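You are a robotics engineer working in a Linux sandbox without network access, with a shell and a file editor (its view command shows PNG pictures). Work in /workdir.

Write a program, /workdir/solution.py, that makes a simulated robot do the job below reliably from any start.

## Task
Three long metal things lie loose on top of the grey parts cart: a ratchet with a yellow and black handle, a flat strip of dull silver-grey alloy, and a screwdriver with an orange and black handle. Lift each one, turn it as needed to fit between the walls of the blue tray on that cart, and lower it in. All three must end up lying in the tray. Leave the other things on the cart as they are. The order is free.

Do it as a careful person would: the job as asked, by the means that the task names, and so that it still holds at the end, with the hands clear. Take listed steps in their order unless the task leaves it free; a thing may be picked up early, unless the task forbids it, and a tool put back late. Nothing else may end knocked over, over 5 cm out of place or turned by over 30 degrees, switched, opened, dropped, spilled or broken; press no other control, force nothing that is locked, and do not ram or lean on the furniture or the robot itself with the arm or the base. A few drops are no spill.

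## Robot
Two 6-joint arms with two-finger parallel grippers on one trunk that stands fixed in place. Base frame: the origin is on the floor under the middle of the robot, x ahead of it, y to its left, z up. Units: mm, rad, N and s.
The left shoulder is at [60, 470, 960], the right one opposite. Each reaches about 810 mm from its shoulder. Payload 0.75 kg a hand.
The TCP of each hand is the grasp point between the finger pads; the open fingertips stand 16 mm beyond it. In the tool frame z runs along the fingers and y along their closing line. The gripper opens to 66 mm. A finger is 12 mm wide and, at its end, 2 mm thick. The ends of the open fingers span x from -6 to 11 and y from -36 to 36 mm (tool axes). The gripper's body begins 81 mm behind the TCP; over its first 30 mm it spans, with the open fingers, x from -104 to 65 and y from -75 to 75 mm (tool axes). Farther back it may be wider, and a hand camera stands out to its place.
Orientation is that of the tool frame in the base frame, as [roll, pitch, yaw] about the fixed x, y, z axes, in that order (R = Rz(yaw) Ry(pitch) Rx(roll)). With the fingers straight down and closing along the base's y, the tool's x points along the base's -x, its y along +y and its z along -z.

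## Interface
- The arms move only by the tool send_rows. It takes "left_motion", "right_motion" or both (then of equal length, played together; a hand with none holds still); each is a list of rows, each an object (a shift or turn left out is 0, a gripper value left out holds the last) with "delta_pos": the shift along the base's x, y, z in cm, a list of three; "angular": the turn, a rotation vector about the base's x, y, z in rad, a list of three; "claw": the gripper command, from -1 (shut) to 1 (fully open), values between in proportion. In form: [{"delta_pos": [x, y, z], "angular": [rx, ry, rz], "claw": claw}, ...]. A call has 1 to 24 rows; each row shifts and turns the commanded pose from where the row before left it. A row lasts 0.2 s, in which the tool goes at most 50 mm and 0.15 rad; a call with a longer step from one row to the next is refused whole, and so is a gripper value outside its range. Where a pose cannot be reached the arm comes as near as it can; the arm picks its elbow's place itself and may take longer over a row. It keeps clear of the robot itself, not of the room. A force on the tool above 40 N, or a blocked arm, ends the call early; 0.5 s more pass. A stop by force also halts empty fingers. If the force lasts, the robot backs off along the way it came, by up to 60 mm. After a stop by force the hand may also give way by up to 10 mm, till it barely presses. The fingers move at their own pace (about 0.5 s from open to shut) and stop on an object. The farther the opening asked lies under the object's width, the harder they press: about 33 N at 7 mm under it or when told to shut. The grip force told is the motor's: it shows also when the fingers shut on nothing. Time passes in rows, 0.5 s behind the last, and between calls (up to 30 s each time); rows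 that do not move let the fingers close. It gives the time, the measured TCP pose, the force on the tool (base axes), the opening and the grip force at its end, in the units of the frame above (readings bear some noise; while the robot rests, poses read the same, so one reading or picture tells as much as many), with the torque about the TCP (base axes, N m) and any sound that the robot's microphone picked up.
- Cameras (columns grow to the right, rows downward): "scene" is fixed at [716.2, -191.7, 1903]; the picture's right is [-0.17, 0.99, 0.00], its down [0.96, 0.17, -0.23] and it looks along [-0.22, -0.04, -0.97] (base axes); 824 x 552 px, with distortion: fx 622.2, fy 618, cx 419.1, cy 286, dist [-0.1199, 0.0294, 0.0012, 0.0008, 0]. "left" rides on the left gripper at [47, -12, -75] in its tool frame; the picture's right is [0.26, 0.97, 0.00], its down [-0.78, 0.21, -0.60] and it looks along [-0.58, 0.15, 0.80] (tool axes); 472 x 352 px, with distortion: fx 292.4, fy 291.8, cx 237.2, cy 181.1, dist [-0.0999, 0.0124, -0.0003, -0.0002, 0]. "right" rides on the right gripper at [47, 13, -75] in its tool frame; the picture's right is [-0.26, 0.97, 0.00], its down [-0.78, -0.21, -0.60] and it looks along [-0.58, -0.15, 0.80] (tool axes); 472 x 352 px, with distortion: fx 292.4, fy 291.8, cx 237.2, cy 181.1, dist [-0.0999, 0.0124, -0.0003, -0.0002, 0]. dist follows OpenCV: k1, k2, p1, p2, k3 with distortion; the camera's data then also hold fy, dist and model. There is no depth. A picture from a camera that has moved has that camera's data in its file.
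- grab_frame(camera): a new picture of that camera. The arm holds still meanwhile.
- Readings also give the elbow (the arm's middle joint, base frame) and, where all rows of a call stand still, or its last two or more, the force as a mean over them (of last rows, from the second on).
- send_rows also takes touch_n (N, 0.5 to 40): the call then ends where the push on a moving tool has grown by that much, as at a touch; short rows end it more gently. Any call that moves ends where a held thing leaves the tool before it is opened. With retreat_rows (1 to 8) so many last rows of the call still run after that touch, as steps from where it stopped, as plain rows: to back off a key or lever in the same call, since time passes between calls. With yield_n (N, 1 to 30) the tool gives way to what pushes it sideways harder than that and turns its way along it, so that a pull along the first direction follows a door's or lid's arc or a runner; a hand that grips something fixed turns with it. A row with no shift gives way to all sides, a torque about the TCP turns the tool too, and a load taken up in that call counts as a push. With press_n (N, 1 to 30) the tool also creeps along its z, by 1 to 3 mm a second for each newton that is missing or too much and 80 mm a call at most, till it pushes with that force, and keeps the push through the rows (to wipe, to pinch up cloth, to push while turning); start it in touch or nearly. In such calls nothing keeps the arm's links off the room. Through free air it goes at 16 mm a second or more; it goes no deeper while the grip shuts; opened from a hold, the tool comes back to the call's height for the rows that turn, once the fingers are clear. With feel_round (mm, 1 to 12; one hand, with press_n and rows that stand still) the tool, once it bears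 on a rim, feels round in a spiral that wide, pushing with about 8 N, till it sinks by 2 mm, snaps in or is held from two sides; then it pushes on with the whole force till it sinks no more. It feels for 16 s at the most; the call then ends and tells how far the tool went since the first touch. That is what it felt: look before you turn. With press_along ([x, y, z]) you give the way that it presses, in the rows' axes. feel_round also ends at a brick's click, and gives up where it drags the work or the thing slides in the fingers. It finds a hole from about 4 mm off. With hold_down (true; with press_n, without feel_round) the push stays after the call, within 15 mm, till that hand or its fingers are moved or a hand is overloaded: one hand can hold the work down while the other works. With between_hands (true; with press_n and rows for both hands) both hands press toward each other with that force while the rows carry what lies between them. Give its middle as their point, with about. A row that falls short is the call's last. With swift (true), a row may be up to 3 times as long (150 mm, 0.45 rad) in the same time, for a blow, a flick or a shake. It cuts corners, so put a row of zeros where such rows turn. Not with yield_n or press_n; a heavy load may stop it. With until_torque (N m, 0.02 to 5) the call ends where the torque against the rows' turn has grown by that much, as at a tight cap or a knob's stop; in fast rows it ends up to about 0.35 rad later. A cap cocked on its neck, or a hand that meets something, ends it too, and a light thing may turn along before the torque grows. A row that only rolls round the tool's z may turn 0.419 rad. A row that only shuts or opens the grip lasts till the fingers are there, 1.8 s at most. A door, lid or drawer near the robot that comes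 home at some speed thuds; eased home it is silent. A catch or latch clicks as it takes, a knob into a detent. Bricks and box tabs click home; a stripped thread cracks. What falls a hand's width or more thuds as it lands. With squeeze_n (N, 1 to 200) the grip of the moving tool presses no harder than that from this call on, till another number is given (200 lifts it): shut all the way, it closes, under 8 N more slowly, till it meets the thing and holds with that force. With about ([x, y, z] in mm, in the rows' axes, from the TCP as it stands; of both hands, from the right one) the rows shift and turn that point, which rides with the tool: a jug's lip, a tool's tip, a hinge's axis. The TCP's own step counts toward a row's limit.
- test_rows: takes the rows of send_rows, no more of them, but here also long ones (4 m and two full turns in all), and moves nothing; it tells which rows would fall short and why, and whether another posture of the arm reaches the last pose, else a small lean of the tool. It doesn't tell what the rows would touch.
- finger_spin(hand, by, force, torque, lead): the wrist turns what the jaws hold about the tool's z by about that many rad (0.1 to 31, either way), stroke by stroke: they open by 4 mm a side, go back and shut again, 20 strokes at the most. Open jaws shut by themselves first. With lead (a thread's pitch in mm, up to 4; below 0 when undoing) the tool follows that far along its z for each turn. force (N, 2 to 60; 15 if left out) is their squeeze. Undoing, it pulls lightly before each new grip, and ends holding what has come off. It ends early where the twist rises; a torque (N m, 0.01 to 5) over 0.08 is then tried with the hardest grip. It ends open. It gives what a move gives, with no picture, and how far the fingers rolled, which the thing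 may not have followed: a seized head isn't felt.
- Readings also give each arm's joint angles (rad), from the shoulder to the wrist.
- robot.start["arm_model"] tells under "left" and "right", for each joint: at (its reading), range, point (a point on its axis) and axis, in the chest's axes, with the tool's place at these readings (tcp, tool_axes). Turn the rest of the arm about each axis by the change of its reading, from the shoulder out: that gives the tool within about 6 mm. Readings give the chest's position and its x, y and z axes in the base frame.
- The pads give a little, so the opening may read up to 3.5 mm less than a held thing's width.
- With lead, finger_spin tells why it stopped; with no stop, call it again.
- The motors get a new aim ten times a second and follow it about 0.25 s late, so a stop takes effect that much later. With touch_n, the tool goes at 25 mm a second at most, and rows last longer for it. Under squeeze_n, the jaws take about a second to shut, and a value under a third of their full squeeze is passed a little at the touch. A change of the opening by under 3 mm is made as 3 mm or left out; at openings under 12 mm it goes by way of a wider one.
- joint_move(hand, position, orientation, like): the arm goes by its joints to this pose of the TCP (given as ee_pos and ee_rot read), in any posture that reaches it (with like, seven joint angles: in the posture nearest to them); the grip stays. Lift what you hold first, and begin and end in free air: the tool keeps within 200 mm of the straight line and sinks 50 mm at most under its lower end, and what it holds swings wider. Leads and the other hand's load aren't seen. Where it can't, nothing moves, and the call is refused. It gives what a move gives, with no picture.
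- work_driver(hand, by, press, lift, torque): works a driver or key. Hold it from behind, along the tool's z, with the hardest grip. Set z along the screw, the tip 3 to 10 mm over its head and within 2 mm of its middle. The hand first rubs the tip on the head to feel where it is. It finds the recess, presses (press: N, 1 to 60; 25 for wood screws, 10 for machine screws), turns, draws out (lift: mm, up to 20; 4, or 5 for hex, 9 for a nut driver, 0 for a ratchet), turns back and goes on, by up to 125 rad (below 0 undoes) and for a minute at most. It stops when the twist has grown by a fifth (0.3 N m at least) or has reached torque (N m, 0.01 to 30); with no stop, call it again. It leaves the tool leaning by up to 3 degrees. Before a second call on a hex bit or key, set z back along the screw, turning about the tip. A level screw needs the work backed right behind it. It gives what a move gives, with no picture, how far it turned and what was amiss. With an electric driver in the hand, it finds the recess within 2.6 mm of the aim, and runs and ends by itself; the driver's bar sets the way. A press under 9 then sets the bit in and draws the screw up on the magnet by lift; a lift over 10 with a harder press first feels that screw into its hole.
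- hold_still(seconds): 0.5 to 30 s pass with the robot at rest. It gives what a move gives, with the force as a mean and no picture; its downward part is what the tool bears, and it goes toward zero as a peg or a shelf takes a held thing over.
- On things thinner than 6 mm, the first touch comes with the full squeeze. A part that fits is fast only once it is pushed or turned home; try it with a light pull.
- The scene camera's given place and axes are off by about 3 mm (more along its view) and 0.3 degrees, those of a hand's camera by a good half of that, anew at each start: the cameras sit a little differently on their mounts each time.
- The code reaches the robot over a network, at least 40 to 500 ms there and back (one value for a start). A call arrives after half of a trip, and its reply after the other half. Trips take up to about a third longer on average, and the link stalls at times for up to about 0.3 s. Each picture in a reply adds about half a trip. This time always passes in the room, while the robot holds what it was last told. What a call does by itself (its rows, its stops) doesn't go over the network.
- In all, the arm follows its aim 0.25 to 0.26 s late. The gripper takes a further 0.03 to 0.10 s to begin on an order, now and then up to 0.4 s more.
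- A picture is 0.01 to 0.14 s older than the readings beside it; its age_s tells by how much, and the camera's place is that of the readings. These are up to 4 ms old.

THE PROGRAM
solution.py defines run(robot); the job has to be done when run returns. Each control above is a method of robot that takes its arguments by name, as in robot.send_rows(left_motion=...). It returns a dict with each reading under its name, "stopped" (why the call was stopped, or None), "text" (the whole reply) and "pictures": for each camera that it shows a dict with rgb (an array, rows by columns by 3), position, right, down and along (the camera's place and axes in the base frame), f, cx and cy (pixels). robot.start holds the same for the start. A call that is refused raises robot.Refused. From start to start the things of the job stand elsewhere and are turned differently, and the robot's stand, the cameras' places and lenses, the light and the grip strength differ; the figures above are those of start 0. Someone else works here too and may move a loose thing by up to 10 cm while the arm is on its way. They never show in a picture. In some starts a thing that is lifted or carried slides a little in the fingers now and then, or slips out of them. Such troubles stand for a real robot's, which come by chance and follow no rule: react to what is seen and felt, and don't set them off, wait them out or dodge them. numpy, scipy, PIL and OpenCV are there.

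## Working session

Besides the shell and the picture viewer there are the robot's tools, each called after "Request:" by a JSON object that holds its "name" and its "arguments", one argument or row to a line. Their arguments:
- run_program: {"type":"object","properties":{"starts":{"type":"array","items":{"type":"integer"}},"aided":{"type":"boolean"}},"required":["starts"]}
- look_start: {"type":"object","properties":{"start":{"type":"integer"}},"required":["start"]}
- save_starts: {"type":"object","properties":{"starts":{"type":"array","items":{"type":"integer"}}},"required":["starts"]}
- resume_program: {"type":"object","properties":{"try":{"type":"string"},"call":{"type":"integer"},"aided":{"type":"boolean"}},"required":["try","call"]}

Start 0 reads:
time: 0.0
left_ee_pos: [303.2, 184.1, 1073.1]
left_ee_rot: [3.131, -0.007, 3.141]
left_force: [0.0, 0.0, -0.5]
left_moment: [-0.02, -0.04, 0.0]
left_finger_gap: 65.9
left_finger_force: 0.0
left_joint angles: [0.867, 0.063, 0.0, 1.45, 0.0, 1.641, 0.866]
left_elbow: [110.9, 410.3, 1256.0]
right_ee_pos: [348.7, -690.7, 1011.4]
right_ee_rot: [3.119, -0.028, 3.141]
right_force: [1.3, -0.1, 0.6]
right_moment: [0.03, 0.04, 0.01]
right_finger_gap: 65.9
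right_finger_force: 0.1
right_joint angles: [-0.653, 0.049, 0.0, 1.676, 0.0, 1.454, -0.653]
right_elbow: [119.1, -515.1, 1256.9]
chest position: [0.0, -0.1, 960.1]
chest axes: [[1.0, 0.0, 0.0], [0.0, 1.0, 0.0], [0.0, 0.0, 1.0]]
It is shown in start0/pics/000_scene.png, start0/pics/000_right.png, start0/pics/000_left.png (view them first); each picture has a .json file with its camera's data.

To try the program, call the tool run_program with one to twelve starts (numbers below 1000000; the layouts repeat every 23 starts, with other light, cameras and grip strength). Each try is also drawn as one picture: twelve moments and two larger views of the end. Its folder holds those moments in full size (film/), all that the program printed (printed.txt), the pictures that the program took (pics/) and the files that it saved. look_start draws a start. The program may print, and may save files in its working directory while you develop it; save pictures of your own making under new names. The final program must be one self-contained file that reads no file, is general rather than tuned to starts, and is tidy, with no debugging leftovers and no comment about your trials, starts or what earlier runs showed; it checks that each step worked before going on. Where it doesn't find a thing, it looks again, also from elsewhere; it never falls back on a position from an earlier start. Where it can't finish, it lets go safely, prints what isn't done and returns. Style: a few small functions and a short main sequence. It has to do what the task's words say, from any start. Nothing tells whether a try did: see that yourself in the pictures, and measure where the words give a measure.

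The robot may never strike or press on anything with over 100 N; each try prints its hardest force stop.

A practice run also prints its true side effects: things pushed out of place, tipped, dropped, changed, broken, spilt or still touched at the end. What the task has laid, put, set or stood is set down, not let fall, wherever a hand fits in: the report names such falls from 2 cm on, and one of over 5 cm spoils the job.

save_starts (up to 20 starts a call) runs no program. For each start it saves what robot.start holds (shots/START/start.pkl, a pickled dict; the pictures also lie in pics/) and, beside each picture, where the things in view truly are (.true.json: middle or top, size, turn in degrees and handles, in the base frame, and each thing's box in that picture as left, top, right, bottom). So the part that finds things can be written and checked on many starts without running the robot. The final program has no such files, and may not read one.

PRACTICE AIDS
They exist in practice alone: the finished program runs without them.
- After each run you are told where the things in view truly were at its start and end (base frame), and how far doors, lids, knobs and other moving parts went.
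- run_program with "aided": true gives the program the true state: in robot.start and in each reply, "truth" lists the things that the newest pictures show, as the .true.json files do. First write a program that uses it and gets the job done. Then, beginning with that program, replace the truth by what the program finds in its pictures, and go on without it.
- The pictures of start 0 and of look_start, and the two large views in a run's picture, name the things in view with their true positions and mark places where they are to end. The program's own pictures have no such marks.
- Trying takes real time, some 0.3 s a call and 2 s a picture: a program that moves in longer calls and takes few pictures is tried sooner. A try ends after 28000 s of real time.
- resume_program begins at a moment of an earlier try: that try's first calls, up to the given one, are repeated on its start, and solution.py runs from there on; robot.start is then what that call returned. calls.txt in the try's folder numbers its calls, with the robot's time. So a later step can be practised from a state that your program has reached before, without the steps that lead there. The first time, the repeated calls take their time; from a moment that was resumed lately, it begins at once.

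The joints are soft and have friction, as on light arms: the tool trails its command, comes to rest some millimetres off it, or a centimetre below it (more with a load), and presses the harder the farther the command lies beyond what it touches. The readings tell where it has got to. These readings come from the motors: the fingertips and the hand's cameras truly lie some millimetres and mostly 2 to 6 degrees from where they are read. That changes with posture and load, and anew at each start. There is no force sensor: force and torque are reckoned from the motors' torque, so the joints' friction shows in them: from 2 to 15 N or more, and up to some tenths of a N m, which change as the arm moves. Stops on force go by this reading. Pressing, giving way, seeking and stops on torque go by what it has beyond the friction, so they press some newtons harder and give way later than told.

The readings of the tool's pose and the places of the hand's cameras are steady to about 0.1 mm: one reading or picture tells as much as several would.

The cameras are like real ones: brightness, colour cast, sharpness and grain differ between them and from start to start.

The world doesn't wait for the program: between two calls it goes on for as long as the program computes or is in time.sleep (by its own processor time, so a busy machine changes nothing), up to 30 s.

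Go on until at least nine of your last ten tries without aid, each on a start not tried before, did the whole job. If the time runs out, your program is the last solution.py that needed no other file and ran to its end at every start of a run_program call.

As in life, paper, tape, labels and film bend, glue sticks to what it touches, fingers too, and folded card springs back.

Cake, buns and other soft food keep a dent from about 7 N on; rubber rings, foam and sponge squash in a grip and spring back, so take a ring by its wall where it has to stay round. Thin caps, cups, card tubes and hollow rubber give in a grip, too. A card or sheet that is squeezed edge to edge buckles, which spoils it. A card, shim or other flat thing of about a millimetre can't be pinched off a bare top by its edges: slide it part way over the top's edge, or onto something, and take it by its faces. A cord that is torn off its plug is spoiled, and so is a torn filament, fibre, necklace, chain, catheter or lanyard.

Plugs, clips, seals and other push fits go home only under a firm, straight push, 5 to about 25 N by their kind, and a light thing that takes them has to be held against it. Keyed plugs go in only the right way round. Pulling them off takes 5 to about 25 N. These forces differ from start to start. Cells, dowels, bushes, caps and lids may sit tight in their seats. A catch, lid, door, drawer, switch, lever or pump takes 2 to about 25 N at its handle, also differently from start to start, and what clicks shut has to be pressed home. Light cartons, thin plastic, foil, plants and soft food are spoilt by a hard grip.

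```bash
cd /workdir; ls -laR . | head -50; cat start0/pics/*.json; nproc; python3 -V; pip list 2>/dev/null
```

```text
.:
total 16
drwxr-xr-x  4 agent agent 4096 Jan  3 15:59 .
drwxr-xr-x 22 root  root  4096 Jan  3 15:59 ..
drwxr-xr-x  2 agent agent 4096 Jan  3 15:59 pics
drwxr-xr-x  3 agent agent 4096 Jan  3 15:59 start0

./pics:
total 8
drwxr-xr-x 2 agent agent 4096 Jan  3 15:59 .
drwxr-xr-x 4 agent agent 4096 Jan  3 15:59 ..

./start0:
total 12
drwxr-xr-x 3 agent agent 4096 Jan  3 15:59 .
drwxr-xr-x 4 agent agent 4096 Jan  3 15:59 ..
drwxr-xr-x 2 agent agent 4096 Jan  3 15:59 pics

./start0/pics:
total 1008
drwxr-xr-x 2 agent agent   4096 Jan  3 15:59 .
drwxr-xr-x 3 agent agent   4096 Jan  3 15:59 ..
-rw-r--r-- 1 agent agent    274 Jan  1  1970 000_left.json
-rw-r--r-- 1 agent agent 203987 Jan  1  1970 000_left.png
-rw-r--r-- 1 agent agent    278 Jan  1  1970 000_right.json
-rw-r--r-- 1 agent agent 188322 Jan  1  1970 000_right.png
-rw-r--r-- 1 agent agent    275 Jan  1  1970 000_scene.json
-rw-r--r-- 1 agent agent 618349 Jan  1  1970 000_scene.png
{"position": [257.3, 169.8, 1148.4], "right": [-0.2558, 0.9666, 0.0112], "down": [0.7799, 0.1995, 0.5932], "along": [0.5712, 0.1604, -0.805], "f": 292.4, "cx": 237.2, "cy": 181.1, "fy": 291.8, "dist": [-0.0999, 0.0124, -0.0003, -0.0002, 0], "model": "radial", "age_s": 0.04}{"position": [303.7, -680.2, 1088.9], "right": [0.2566, 0.9664, 0.0148], "down": [0.7921, -0.2191, 0.5696], "along": [0.5537, -0.1344, -0.8218], "f": 292.4, "cx": 237.2, "cy": 181.1, "fy": 291.8, "dist": [-0.0999, 0.0124, -0.0003, -0.0002, 0], "model": "radial", "age_s": 0.023}{"position": [716.2, -191.7, 1903.0], "right": [-0.1719, 0.9851, 0.0], "down": [0.9592, 0.1674, -0.2277], "along": [-0.2243, -0.0391, -0.9737], "f": 622.2, "cx": 419.1, "cy": 286.0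, "fy": 618.0, "dist": [-0.1199, 0.0294, 0.0012, 0.0008, 0], "model": "radial", "age_s": 0.118}2
Python 3.13.15
```

View /workdir/start0/pics/000_scene.png

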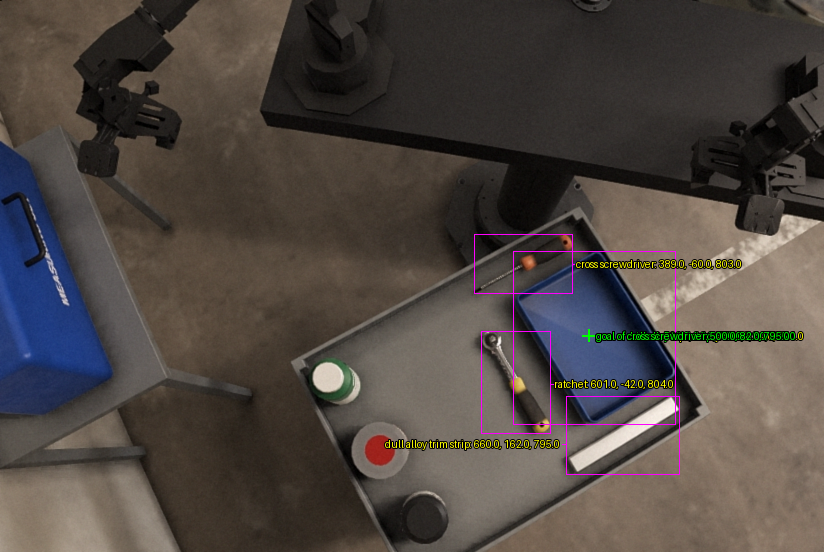

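View /workdir/start0/pics/000_right.png

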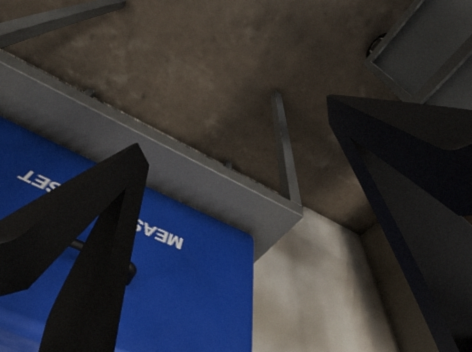

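View /workdir/start0/pics/000_left.png

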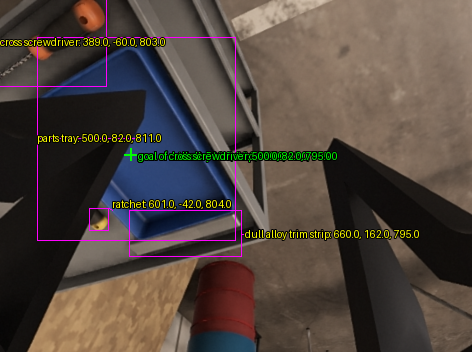

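Request:
{"name": "save_starts", "arguments": {
  "starts": [0,1,2,3,4,5,6,7,8,9,10,11]
}}

```text
shots/0: start.pkl, pics/000_scene.true.json, pics/000_right.true.json, pics/000_left.true.json
shots/1: start.pkl, pics/000_scene.true.json, pics/000_right.true.json, pics/000_left.true.json
shots/2: start.pkl, pics/000_scene.true.json, pics/000_right.true.json, pics/000_left.true.json
shots/3: start.pkl, pics/000_scene.true.json, pics/000_right.true.json, pics/000_left.true.json
shots/4: start.pkl, pics/000_scene.true.json, pics/000_right.true.json, pics/000_left.true.json
shots/5: start.pkl, pics/000_scene.true.json, pics/000_right.true.json, pics/000_left.true.json
shots/6: start.pkl, pics/000_scene.true.json, pics/000_right.true.json, pics/000_left.true.json
shots/7: start.pkl, pics/000_scene.true.json, pics/000_right.true.json, pics/000_left.true.json
shots/8: start.pkl, pics/000_scene.true.json, pics/000_right.true.json, pics/000_left.true.json
shots/9: start.pkl, pics/000_scene.true.json, pics/000_right.true.json, pics/000_left.true.json
shots/10: start.pkl, pics/000_scene.true.json, pics/000_right.true.json, pics/000_left.true.json
shots/11: start.pkl, pics/000_scene.true.json, pics/000_right.true.json, pics/000_left.true.json
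```

```bash
cd /workdir; python3 -c "
import numpy, scipy, cv2, PIL
print(numpy.__version__, scipy.__version__, cv2.__version__, PIL.__version__)"; ls -R shots | head -30; free -g
```

```text
2.3.5 1.16.1 4.12.0 12.3.0
shots:
0
1
10
11
2
3
4
5
6
7
8
9

shots/0:
pics
start.pkl

shots/0/pics:
000_left.json
000_left.png
000_left.true.json
000_right.json
000_right.png
000_right.true.json
000_scene.json
000_scene.png
000_scene.true.json

shots/1:
               total        used        free      shared  buff/cache   available
Mem:               3           0           3           0           0           3
Swap:              0           0           0
```

```bash
cd /workdir; cat shots/0/pics/000_scene.true.json; echo; python3 -c "
import pickle
s=pickle.load(open('shots/0/start.pkl','rb'))
for k,v in s.items():
    if k=='pictures':
        for c,p in v.items(): print(c,{a:(b if a!='rgb' else b.shape) for a,b in p.items()})
    else: print(k,':',v)
"
```

```text
{"time_s": 0.0, "things": [{"name": "ratchet", "centre": [601.0, -42.0, 804.0], "size": [199.0, 34.0, 32.0], "yaw": -141.0, "tilt": 0, "foot_top_z": [788.0, 821.0], "handles": [[642.0, -8.0, 800.0]], "box": [481, 331, 550, 433]}, {"name": "parts tray", "centre": [500.0, 82.0, 811.0], "size": [180.0, 260.0, 45.0], "yaw": -51.0, "tilt": 0, "foot_top_z": [788.0, 833.0], "box": [513, 251, 675, 424]}, {"name": "dull alloy trim strip", "centre": [660.0, 162.0, 795.0], "size": [220.0, 32.0, 14.0], "yaw": -51.0, "tilt": 0, "foot_top_z": [788.0, 802.0], "box": [566, 396, 679, 474]}, {"name": "cross screwdriver", "centre": [389.0, -60.0, 803.0], "size": [204.0, 34.0, 31.0], "yaw": -51.0, "tilt": 0, "foot_top_z": [788.0, 819.0], "handles": [[353.0, -16.0, 803.0]], "box": [474, 234, 572, 293]}]}
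stopped : None
text : time: 0.0
left_ee_pos: [303.2, 184.1, 1073.1]
left_ee_rot: [3.131, -0.007, 3.141]
left_force: [0.0, 0.0, -0.5]
left_moment: [-0.02, -0.04, 0.0]
left_finger_gap: 65.9
left_finger_force: 0.0
left_joint angles: [0.867, 0.063, 0.0, 1.45, 0.0, 1.641, 0.866]
left_elbow: [110.9, 410.3, 1256.0]
right_ee_pos: [348.7, -690.7, 1011.4]
right_ee_rot: [3.119, -0.028, 3.141]
right_force: [1.3, -0.1, 0.6]
right_moment: [0.03, 0.04, 0.01]
right_finger_gap: 65.9
right_finger_force: 0.1
right_joint angles: [-0.653, 0.049, 0.0, 1.676, 0.0, 1.454, -0.653]
right_elbow: [119.1, -515.1, 1256.9]
chest position: [0.0, -0.1, 960.1]
chest axes: [[1.0, 0.0, 0.0], [0.0, 1.0, 0.0], [0.0, 0.0, 1.0]]
time : 0.0
left_ee_pos : [303.2, 184.1, 1073.1]
left_ee_rot : [3.131, -0.007, 3.141]
left_force : [0.0, 0.0, -0.5]
left_moment : [-0.02, -0.04, 0.0]
left_finger_gap : 65.9
left_finger_force : 0.0
left_joint angles : [0.867, 0.063, 0.0, 1.45, 0.0, 1.641, 0.866]
left_elbow : [110.9, 410.3, 1256.0]
right_ee_pos : [348.7, -690.7, 1011.4]
right_ee_rot : [3.119, -0.028, 3.141]
right_force : [1.3, -0.1, 0.6]
right_moment : [0.03, 0.04, 0.01]
right_finger_gap : 65.9
right_finger_force : 0.1
right_joint angles : [-0.653, 0.049, 0.0, 1.676, 0.0, 1.454, -0.653]
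right_elbow : [119.1, -515.1, 1256.9]
chest position : [0.0, -0.1, 960.1]
chest axes : [[1.0, 0.0, 0.0], [0.0, 1.0, 0.0], [0.0, 0.0, 1.0]]
scene {'position': array([ 716.2, -191.7, 1903. ]), 'right': array([-0.1719,  0.9851,  0.    ]), 'down': array([ 0.9592,  0.1674, -0.2277]), 'along': array([-0.2243, -0.0391, -0.9737]), 'f': 622.2, 'cx': 419.1, 'cy': 286.0, 'fy': 618.0, 'dist': array([-0.1199,  0.0294,  0.0012,  0.0008,  0.    ]), 'model': 'radial', 'age_s': 0.118, 'rgb': (552, 824, 3)}
right {'position': array([ 303.7, -680.2, 1088.9]), 'right': array([0.2566, 0.9664, 0.0148]), 'down': array([ 0.7921, -0.2191,  0.5696]), 'along': array([ 0.5537, -0.1344, -0.8218]), 'f': 292.4, 'cx': 237.2, 'cy': 181.1, 'fy': 291.8, 'dist': array([-0.0999,  0.0124, -0.0003, -0.0002,  0.    ]), 'model': 'radial', 'age_s': 0.023, 'rgb': (352, 472, 3)}
left {'position': array([ 257.3,  169.8, 1148.4]), 'right': array([-0.2558,  0.9666,  0.0112]), 'down': array([0.7799, 0.1995, 0.5932]), 'along': array([ 0.5712,  0.1604, -0.805 ]), 'f': 292.4, 'cx': 237.2, 'cy': 181.1, 'fy': 291.8, 'dist': array([-0.0999,  0.0124, -0.0003, -0.0002,  0.    ]), 'model': 'radial', 'age_s': 0.04, 'rgb': (352, 472, 3)}
arm_model : {'left': {'at': [0.86656, 0.06301, 0.0, 1.45054, -0.00035, 1.64043, 0.86568], 'range': [[-3.05433, 3.05433], [-1.81514, 1.22173], [0.0, 0.0], [0.03491, 3.10669], [-3.05433, 3.05433], [-1.8326, 2.19911], [-3.05433, 3.05433]], 'point': [[60.0, 470.0, -48.0], [60.0, 470.0, 0.0], [60.0, 470.0, 0.0], [110.7, 410.3, 295.7], [240.0, 258.1, 307.1], [304.6, 182.0, 312.8], [303.8, 183.1, 208.1]], 'axis': [[0.0, 0.0, -1.0], [0.7622, 0.6474, 0.0], [0.0, 0.0, 0.0], [0.7622, 0.6474, 0.0], [-0.6463, 0.7609, -0.0572], [0.7621, 0.6474, 0.0003], [0.0078, -0.0097, 0.9999]], 'slides': [False, False, False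, False, False, False, False], 'tcp': [303.1, 184.0, 113.1], 'tool_axes': [[-1.0, 0.0, 0.007], [0.0001, 1.0, 0.0097], [-0.007, 0.0097, -0.9999]]}, 'right': {'at': [-0.65293, 0.04939, 0.0, 1.67464, 0.00035, 1.45456, -0.65363], 'range': [[-3.05433, 3.05433], [-1.81514, 1.22173], [0.0, 0.0], [0.03491, 3.10669], [-3.05433, 3.05433], [-1.8326, 2.19911], [-3.05433, 3.05433]], 'point': [[60.0, -470.0, -48.1], [60.0, -470.0, 0.0], [60.0, -470.0, 0.0], [119.0, -515.1, 296.7], [276.0, -635.2, 266.2], [354.5, -695.2, 250.9], [351.4, -692.9, 146.2]], 'axis': [[0.0, 0.0, 1.0], [0.6075, 0.7943, 0.0], [0.0, 0.0, 0.0], [0.6075, 0.7943, 0.0], [0.785, -0.6004, -0.1526], [0.6076, 0.7943, 0.0004], [-0.0292, 0.0228, -0.9993]], 'slides': [False, False, False, False, False, False, False], 'tcp': [348.7, -690.7, 51.3], 'tool_axes': [[-0.9996, -0.0001, 0.0284], [0.0005, 0.9997, 0.0228], [-0.0284, 0.0228, -0.9993]]}}
```

Request:
{"name": "save_starts", "arguments": {
  "starts": [12,13,14,15,16,17,18,19,20,21,22]
}}

```text
shots/12: start.pkl, pics/000_scene.true.json, pics/000_right.true.json, pics/000_left.true.json
shots/13: start.pkl, pics/000_scene.true.json, pics/000_right.true.json, pics/000_left.true.json
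shots/14: start.pkl, pics/000_scene.true.json, pics/000_right.true.json, pics/000_left.true.json
shots/15: start.pkl, pics/000_scene.true.json, pics/000_right.true.json, pics/000_left.true.json
shots/16: start.pkl, pics/000_scene.true.json, pics/000_right.true.json, pics/000_left.true.json
shots/17: start.pkl, pics/000_scene.true.json, pics/000_right.true.json, pics/000_left.true.json
shots/18: start.pkl, pics/000_scene.true.json, pics/000_right.true.json, pics/000_left.true.json
shots/19: start.pkl, pics/000_scene.true.json, pics/000_right.true.json, pics/000_left.true.json
shots/20: start.pkl, pics/000_scene.true.json, pics/000_right.true.json, pics/000_left.true.json
shots/21: start.pkl, pics/000_scene.true.json, pics/000_right.true.json, pics/000_left.true.json
shots/22: start.pkl, pics/000_scene.true.json, pics/000_right.true.json, pics/000_left.true.json
```

```bash
cd /workdir; cat > show.py <<'E'
import pickle, json, numpy as np, cv2, sys
def load(i):
    s=pickle.load(open(f'shots/{i}/start.pkl','rb'))
    t=json.load(open(f'shots/{i}/pics/000_scene.true.json'))['things']
    return s,t
if __name__=='__main__':
    ims=[]
    for i in range(23):
        s,t=load(i)
        p=s['pictures']['scene']
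        print(i,p['rgb'].shape,p['position'],p['along'],p['f'],s['left_ee_pos'],s['right_ee_pos'],s['chest position'])
        for x in t: print('    ',x['name'],x['centre'],x['size'],x['yaw'],x['tilt'],x['foot_top_z'],x.get('handles'))
        im=cv2.resize(p['rgb'][...,::-1].copy(),(824,552)); cv2.putText(im,str(i),(10,30),0,1,(0,255,255),2); ims.append(im)
    ims.append(ims[0]*0)
    for k in range(4):
        a=ims[6*k:6*k+6]
        cv2.imwrite(f'm{k}.png',np.vstack([np.hstack(a[j:j+2]) for j in (0,2,4)]))
E
python3 show.py
```

```text
0 (552, 824, 3) [ 716.2 -191.7 1903. ] [-0.2243 -0.0391 -0.9737] 622.2 [303.2, 184.1, 1073.1] [348.7, -690.7, 1011.4] [0.0, -0.1, 960.1]
     ratchet [601.0, -42.0, 804.0] [199.0, 34.0, 32.0] -141.0 0 [788.0, 821.0] [[642.0, -8.0, 800.0]]
     parts tray [500.0, 82.0, 811.0] [180.0, 260.0, 45.0] -51.0 0 [788.0, 833.0] None
     dull alloy trim strip [660.0, 162.0, 795.0] [220.0, 32.0, 14.0] -51.0 0 [788.0, 802.0] None
     cross screwdriver [389.0, -60.0, 803.0] [204.0, 34.0, 31.0] -51.0 0 [788.0, 819.0] [[353.0, -16.0, 803.0]]
1 (552, 824, 3) [ 424.6 -289.3 1930.4] [ 0.0202  0.2435 -0.9697] 692.4 [377.2, 180.2, 999.0] [313.3, -733.4, 1064.7] [-0.2, 0.0, 959.8]
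     ratchet [605.0, -111.0, 804.0] [199.0, 34.0, 32.0] -134.0 0 [788.0, 821.0] [[642.0, -73.0, 800.0]]
     parts tray [491.0, 1.0, 811.0] [180.0, 260.0, 45.0] -44.0 0 [788.0, 833.0] None
     dull alloy trim strip [642.0, 98.0, 795.0] [220.0, 32.0, 14.0] -44.0 0 [788.0, 802.0] None
     cross screwdriver [397.0, -152.0, 803.0] [204.0, 34.0, 31.0] -44.0 0 [788.0, 819.0] [[356.0, -113.0, 803.0]]
2 (552, 824, 3) [ 436.1  -74.7 1922.5] [-0.0113  0.1358 -0.9907] 692.4 [361.5, 208.6, 1041.2] [364.2, -667.6, 986.6] [0.0, 0.0, 960.1]
     ratchet [580.0, 7.0, 804.0] [199.0, 34.0, 32.0] -132.0 0 [788.0, 821.0] [[616.0, 46.0, 800.0]]
     parts tray [461.0, 114.0, 811.0] [180.0, 260.0, 45.0] -42.0 0 [788.0, 833.0] None
     dull alloy trim strip [608.0, 217.0, 795.0] [220.0, 32.0, 14.0] -42.0 0 [788.0, 802.0] None
     cross screwdriver [374.0, -44.0, 803.0] [204.0, 34.0, 31.0] -42.0 0 [788.0, 819.0] [[332.0, -6.0, 803.0]]
3 (552, 824, 3) [ 607.7  280.  1657.2] [-0.237  -0.2365 -0.9423] 610.1 [372.3, 267.1, 1046.9] [283.5, -61.5, 1059.4] [0.0, 0.0, 960.1]
     ratchet [556.0, 48.0, 804.0] [199.0, 34.0, 32.0] -134.0 0 [788.0, 821.0] [[592.0, 86.0, 800.0]]
     parts tray [441.0, 159.0, 811.0] [180.0, 260.0, 45.0] -44.0 0 [788.0, 833.0] None
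     dull alloy trim strip [591.0, 257.0, 795.0] [220.0, 32.0, 14.0] -44.0 0 [788.0, 802.0] None
     cross screwdriver [348.0, 5.0, 803.0] [204.0, 34.0, 31.0] -44.0 0 [788.0, 819.0] [[307.0, 45.0, 803.0]]
     shampoo bottle [652.0, -241.0, 885.0] [64.0, 64.0, 193.0] -134.0 0 [788.0, 981.0] None
4 (552, 824, 3) [ 477.9  -18.2 1707.9] [-0.0086  0.1063 -0.9943] 646.7 [261.8, 126.3, 1078.6] [369.1, -197.0, 1005.5] [0.0, -0.0, 960.1]
     ratchet [616.0, -74.0, 804.0] [199.0, 34.0, 32.0] -135.0 0 [788.0, 821.0] [[653.0, -36.0, 800.0]]
     parts tray [502.0, 38.0, 811.0] [180.0, 260.0, 45.0] -45.0 0 [788.0, 833.0] None
     dull alloy trim strip [653.0, 135.0, 795.0] [220.0, 32.0, 14.0] -45.0 0 [788.0, 802.0] None
     cross screwdriver [408.0, -115.0, 803.0] [204.0, 34.0, 31.0] -45.0 0 [788.0, 819.0] [[367.0, -75.0, 803.0]]
     shampoo bottle [710.0, -363.0, 885.0] [64.0, 64.0, 193.0] -135.0 0 [788.0, 981.0] None
5 (552, 824, 3) [ 666.9  195.  1661.6] [-0.2833 -0.0696 -0.9565] 607.2 [396.6, 299.1, 1043.7] [347.5, -67.0, 1014.3] [0.2, 0.0, 960.2]
     ratchet [594.0, 55.0, 804.0] [199.0, 34.0, 32.0] -134.0 0 [788.0, 821.0] [[631.0, 93.0, 800.0]]
     parts tray [480.0, 167.0, 811.0] [180.0, 260.0, 45.0] -44.0 0 [788.0, 833.0] None
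     dull alloy trim strip [631.0, 264.0, 795.0] [220.0, 32.0, 14.0] -44.0 0 [788.0, 802.0] None
     cross screwdriver [386.0, 15.0, 803.0] [204.0, 34.0, 31.0] -44.0 0 [788.0, 819.0] [[346.0, 54.0, 803.0]]
     shampoo bottle [689.0, -234.0, 885.0] [64.0, 64.0, 193.0] -134.0 0 [788.0, 981.0] None
6 (552, 824, 3) [ 566.6  433.6 1637.8] [-0.1375 -0.3446 -0.9286] 610.5 [386.2, 346.5, 1023.6] [352.2, -24.9, 970.0] [-0.0, 0.0, 960.0]
     ratchet [613.0, 97.0, 804.0] [199.0, 34.0, 32.0] -128.0 0 [788.0, 821.0] [[646.0, 139.0, 800.0]]
     parts tray [487.0, 196.0, 811.0] [180.0, 260.0, 45.0] -38.0 0 [788.0, 833.0] None
     dull alloy trim strip [627.0, 309.0, 795.0] [220.0, 32.0, 14.0] -38.0 0 [788.0, 802.0] None
     cross screwdriver [410.0, 34.0, 803.0] [204.0, 34.0, 31.0] -38.0 0 [788.0, 819.0] [[366.0, 69.0, 803.0]]
     shampoo bottle [738.0, -180.0, 885.0] [64.0, 64.0, 193.0] -128.0 0 [788.0, 981.0] None
7 (552, 824, 3) [ 717.7 -124.1 1884.9] [-0.2155 -0.0676 -0.9742] 664.7 [370.9, 193.5, 1024.2] [343.4, -695.4, 966.1] [0.2, 0.1, 959.9]
     ratchet [601.0, -52.0, 804.0] [199.0, 34.0, 32.0] -141.0 0 [788.0, 821.0] [[642.0, -19.0, 800.0]]
     parts tray [501.0, 73.0, 811.0] [180.0, 260.0, 45.0] -51.0 0 [788.0, 833.0] None
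     dull alloy trim strip [663.0, 151.0, 795.0] [220.0, 32.0, 14.0] -51.0 0 [788.0, 802.0] None
     cross screwdriver [389.0, -68.0, 803.0] [204.0, 34.0, 31.0] -51.0 0 [788.0, 819.0] [[354.0, -24.0, 803.0]]
8 (552, 824, 3) [ 748.5   76.1 1625.4] [-3.950e-01 -1.000e-04 -9.187e-01] 590.8 [355.6, 221.1, 1064.2] [343.1, -88.5, 1026.2] [-0.0, -0.2, 959.9]
     ratchet [580.0, -20.0, 804.0] [199.0, 34.0, 32.0] -137.0 0 [788.0, 821.0] [[619.0, 16.0, 800.0]]
     parts tray [471.0, 98.0, 811.0] [180.0, 260.0, 45.0] -47.0 0 [788.0, 833.0] None
     dull alloy trim strip [627.0, 187.0, 795.0] [220.0, 32.0, 14.0] -47.0 0 [788.0, 802.0] None
     cross screwdriver [370.0, -50.0, 803.0] [204.0, 34.0, 31.0] -47.0 0 [788.0, 819.0] [[331.0, -8.0, 803.0]]
     shampoo bottle [659.0, -313.0, 885.0] [64.0, 64.0, 193.0] -137.0 0 [788.0, 981.0] None
9 (552, 824, 3) [ 417.  -430.1 1885.3] [ 0.0065  0.4815 -0.8764] 692.4 [399.5, 269.8, 1025.1] [373.0, -655.4, 1033.1] [-0.1, -0.0, 959.9]
     ratchet [582.0, 28.0, 804.0] [199.0, 34.0, 32.0] -132.0 0 [788.0, 821.0] [[618.0, 67.0, 800.0]]
     parts tray [464.0, 136.0, 811.0] [180.0, 260.0, 45.0] -42.0 0 [788.0, 833.0] None
     dull alloy trim strip [612.0, 238.0, 795.0] [220.0, 32.0, 14.0] -42.0 0 [788.0, 802.0] None
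     cross screwdriver [376.0, -21.0, 803.0] [204.0, 34.0, 31.0] -42.0 0 [788.0, 819.0] [[334.0, 18.0, 803.0]]
     measuring set case [600.0, -898.0, 820.0] [560.0, 228.0, 300.0] -132.0 0 [670.0, 970.0] [[524.0, -827.0, 870.0]]
10 (552, 824, 3) [ 302.9   11.1 1713.7] [ 0.2694  0.0104 -0.963 ] 666.3 [362.3, 210.0, 1019.9] [262.0, -125.0, 1076.4] [0.0, 0.0, 960.1]
     ratchet [651.0, -60.0, 804.0] [199.0, 34.0, 32.0] -135.0 0 [788.0, 821.0] [[689.0, -22.0, 800.0]]
     parts tray [538.0, 52.0, 811.0] [180.0, 260.0, 45.0] -45.0 0 [788.0, 833.0] None
     dull alloy trim strip [689.0, 149.0, 795.0] [220.0, 32.0, 14.0] -45.0 0 [788.0, 802.0] None
     cross screwdriver [443.0, -100.0, 803.0] [204.0, 34.0, 31.0] -45.0 0 [788.0, 819.0] [[403.0, -60.0, 803.0]]
11 (552, 824, 3) [ 126.3 -184.2 1887. ] [ 0.3094 -0.0809 -0.9475] 623.5 [272.4, 101.3, 1068.3] [330.5, -711.4, 982.8] [-0.1, 0.0, 960.1]
     ratchet [622.0, -78.0, 804.0] [199.0, 34.0, 32.0] -138.0 0 [788.0, 821.0] [[662.0, -43.0, 800.0]]
     parts tray [516.0, 42.0, 811.0] [180.0, 260.0, 45.0] -48.0 0 [788.0, 833.0] None
     dull alloy trim strip [673.0, 128.0, 795.0] [220.0, 32.0, 14.0] -48.0 0 [788.0, 802.0] None
     cross screwdriver [412.0, -104.0, 803.0] [204.0, 34.0, 31.0] -48.0 0 [788.0, 819.0] [[374.0, -62.0, 803.0]]
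     measuring set case [454.0, -897.0, 820.0] [560.0, 228.0, 300.0] -138.0 0 [670.0, 970.0] [[385.0, -819.0, 870.0]]
12 (552, 824, 3) [ 693.1  -71.8 1886.8] [-0.2279  0.1077 -0.9677] 692.4 [323.4, 143.7, 1025.9] [329.9, -714.2, 1047.7] [-0.1, 0.1, 959.9]
     ratchet [609.0, -80.0, 804.0] [199.0, 34.0, 32.0] -138.0 0 [788.0, 821.0] [[649.0, -44.0, 800.0]]
     parts tray [502.0, 39.0, 811.0] [180.0, 260.0, 45.0] -48.0 0 [788.0, 833.0] None
     dull alloy trim strip [658.0, 127.0, 795.0] [220.0, 32.0, 14.0] -48.0 0 [788.0, 802.0] None
     cross screwdriver [399.0, -109.0, 803.0] [204.0, 34.0, 31.0] -48.0 0 [788.0, 819.0] [[361.0, -67.0, 803.0]]
     measuring set case [613.0, -869.0, 820.0] [560.0, 228.0, 300.0] -138.0 0 [670.0, 970.0] [[543.0, -792.0, 870.0]]
13 (552, 824, 3) [ 830.3  143.6 1974.4] [-0.3556 -0.0428 -0.9337] 692.4 [299.2, 189.4, 1097.4] [348.7, -60.4, 1009.9] [-0.0, 0.0, 960.0]
     ratchet [635.0, 92.0, 804.0] [199.0, 34.0, 32.0] -94.0 0 [788.0, 821.0] [[639.0, 145.0, 800.0]]
     parts tray [476.0, 104.0, 811.0] [180.0, 260.0, 45.0] -4.0 0 [788.0, 833.0] None
     dull alloy trim strip [529.0, 275.0, 795.0] [220.0, 32.0, 14.0] -4.0 0 [788.0, 802.0] None
     cross screwdriver [502.0, -74.0, 803.0] [204.0, 34.0, 31.0] -4.0 0 [788.0, 819.0] [[446.0, -69.0, 803.0]]
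14 (552, 824, 3) [ 525.9  157.5 1673.7] [-0.1112 -0.1565 -0.9814] 692.4 [321.9, 148.9, 1053.7] [321.8, -148.5, 1028.3] [0.2, 0.0, 960.1]
     ratchet [578.0, -111.0, 804.0] [199.0, 34.0, 32.0] -136.0 0 [788.0, 821.0] [[616.0, -74.0, 800.0]]
     parts tray [467.0, 5.0, 811.0] [180.0, 260.0, 45.0] -46.0 0 [788.0, 833.0] None
     dull alloy trim strip [621.0, 97.0, 795.0] [220.0, 32.0, 14.0] -46.0 0 [788.0, 802.0] None
     cross screwdriver [369.0, -146.0, 803.0] [204.0, 34.0, 31.0] -46.0 0 [788.0, 819.0] [[330.0, -105.0, 803.0]]
15 (552, 824, 3) [ 653.8 -162.2 1901.4] [-0.1957  0.1863 -0.9628] 692.4 [333.2, 119.8, 1042.2] [324.6, -722.0, 1067.9] [0.1, 0.0, 960.0]
     ratchet [586.0, -99.0, 804.0] [199.0, 34.0, 32.0] -142.0 0 [788.0, 821.0] [[627.0, -66.0, 800.0]]
     parts tray [487.0, 27.0, 811.0] [180.0, 260.0, 45.0] -52.0 0 [788.0, 833.0] None
     dull alloy trim strip [649.0, 104.0, 795.0] [220.0, 32.0, 14.0] -52.0 0 [788.0, 802.0] None
     cross screwdriver [374.0, -113.0, 803.0] [204.0, 34.0, 31.0] -52.0 0 [788.0, 819.0] [[339.0, -69.0, 803.0]]
16 (552, 824, 3) [ 463.1  175.7 1680.6] [-0.0797 -0.1164 -0.99  ] 624.1 [316.7, 159.1, 1077.6] [338.9, -102.1, 971.1] [-0.0, 0.0, 960.1]
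     ratchet [580.0, -1.0, 804.0] [199.0, 34.0, 32.0] -129.0 0 [788.0, 821.0] [[613.0, 41.0, 800.0]]
     parts tray [455.0, 99.0, 811.0] [180.0, 260.0, 45.0] -39.0 0 [788.0, 833.0] None
     dull alloy trim strip [595.0, 211.0, 795.0] [220.0, 32.0, 14.0] -39.0 0 [788.0, 802.0] None
     cross screwdriver [377.0, -62.0, 803.0] [204.0, 34.0, 31.0] -39.0 0 [788.0, 819.0] [[333.0, -27.0, 803.0]]
     shampoo bottle [703.0, -279.0, 885.0] [64.0, 64.0, 193.0] -129.0 0 [788.0, 981.0] None
17 (552, 824, 3) [ 562.7 -102.5 1679.2] [-0.135   0.2125 -0.9678] 686.3 [260.1, 130.3, 1079.0] [322.9, -145.5, 1020.3] [0.2, 0.1, 960.0]
     ratchet [599.0, -55.0, 804.0] [199.0, 34.0, 32.0] -129.0 0 [788.0, 821.0] [[632.0, -14.0, 800.0]]
     parts tray [475.0, 46.0, 811.0] [180.0, 260.0, 45.0] -39.0 0 [788.0, 833.0] None
     dull alloy trim strip [617.0, 156.0, 795.0] [220.0, 32.0, 14.0] -39.0 0 [788.0, 802.0] None
     cross screwdriver [395.0, -115.0, 803.0] [204.0, 34.0, 31.0] -39.0 0 [788.0, 819.0] [[351.0, -79.0, 803.0]]
18 (552, 824, 3) [ 264.8 -161.9 1902.2] [ 0.1741  0.3107 -0.9344] 692.4 [391.1, 264.3, 1023.5] [379.5, -639.9, 957.8] [0.1, 0.0, 960.0]
     ratchet [571.0, 41.0, 804.0] [199.0, 34.0, 32.0] -139.0 0 [788.0, 821.0] [[611.0, 75.0, 800.0]]
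     parts tray [467.0, 162.0, 811.0] [180.0, 260.0, 45.0] -49.0 0 [788.0, 833.0] None
     dull alloy trim strip [625.0, 246.0, 795.0] [220.0, 32.0, 14.0] -49.0 0 [788.0, 802.0] None
     cross screwdriver [360.0, 18.0, 803.0] [204.0, 34.0, 31.0] -49.0 0 [788.0, 819.0] [[323.0, 61.0, 803.0]]
     measuring set case [514.0, -920.0, 820.0] [560.0, 228.0, 300.0] -139.0 0 [670.0, 970.0] [[446.0, -841.0, 870.0]]
19 (552, 824, 3) [ 479.4  180.  1679.3] [-0.088  -0.1371 -0.9866] 630.9 [300.8, 188.2, 1089.5] [346.8, -68.4, 970.8] [0.0, -0.2, 959.8]
     ratchet [564.0, -19.0, 804.0] [199.0, 34.0, 32.0] -140.0 0 [788.0, 821.0] [[605.0, 15.0, 800.0]]
     parts tray [462.0, 104.0, 811.0] [180.0, 260.0, 45.0] -50.0 0 [788.0, 833.0] None
     dull alloy trim strip [622.0, 186.0, 795.0] [220.0, 32.0, 14.0] -50.0 0 [788.0, 802.0] None
     cross screwdriver [353.0, -38.0, 803.0] [204.0, 34.0, 31.0] -50.0 0 [788.0, 819.0] [[316.0, 5.0, 803.0]]
     shampoo bottle [629.0, -316.0, 885.0] [64.0, 64.0, 193.0] -140.0 0 [788.0, 981.0] None
     grease tin [722.0, -225.0, 828.0] [90.0, 90.0, 80.0] -140.0 0 [788.0, 868.0] None
20 (552, 824, 3) [ 552.7  185.4 1689.8] [-0.1239 -0.2334 -0.9645] 589.2 [318.7, 156.0, 1018.4] [317.7, -157.4, 1079.6] [-0.1, 0.2, 960.0]
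     ratchet [628.0, -54.0, 804.0] [199.0, 34.0, 32.0] -131.0 0 [788.0, 821.0] [[662.0, -14.0, 800.0]]
     parts tray [507.0, 50.0, 811.0] [180.0, 260.0, 45.0] -41.0 0 [788.0, 833.0] None
     dull alloy trim strip [651.0, 157.0, 795.0] [220.0, 32.0, 14.0] -41.0 0 [788.0, 802.0] None
     cross screwdriver [423.0, -108.0, 803.0] [204.0, 34.0, 31.0] -41.0 0 [788.0, 819.0] [[380.0, -72.0, 803.0]]
21 (552, 824, 3) [ 599.    48.1 1676.6] [-0.1954 -0.0578 -0.979 ] 627.7 [323.8, 143.5, 993.1] [397.4, -194.4, 972.2] [-0.0, -0.0, 960.0]
     ratchet [593.0, -74.0, 804.0] [199.0, 34.0, 32.0] -135.0 0 [788.0, 821.0] [[630.0, -36.0, 800.0]]
     parts tray [480.0, 40.0, 811.0] [180.0, 260.0, 45.0] -45.0 0 [788.0, 833.0] None
     dull alloy trim strip [632.0, 135.0, 795.0] [220.0, 32.0, 14.0] -45.0 0 [788.0, 802.0] None
     cross screwdriver [384.0, -113.0, 803.0] [204.0, 34.0, 31.0] -45.0 0 [788.0, 819.0] [[344.0, -73.0, 803.0]]
     shampoo bottle [685.0, -363.0, 885.0] [64.0, 64.0, 193.0] -135.0 0 [788.0, 981.0] None
     grease tin [770.0, -264.0, 828.0] [90.0, 90.0, 80.0] -135.0 0 [788.0, 868.0] None
22 (552, 824, 3) [ 493.4  195.3 1674.7] [-0.0993 -0.2099 -0.9727] 624.2 [382.4, 169.9, 972.2] [267.6, -111.6, 1069.4] [0.0, 0.0, 960.1]
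     ratchet [585.0, -51.0, 804.0] [199.0, 34.0, 32.0] -132.0 0 [788.0, 821.0] [[620.0, -12.0, 800.0]]
     parts tray [466.0, 57.0, 811.0] [180.0, 260.0, 45.0] -42.0 0 [788.0, 833.0] None
     dull alloy trim strip [614.0, 159.0, 795.0] [220.0, 32.0, 14.0] -42.0 0 [788.0, 802.0] None
     cross screwdriver [378.0, -100.0, 803.0] [204.0, 34.0, 31.0] -42.0 0 [788.0, 819.0] [[337.0, -62.0, 803.0]]
```

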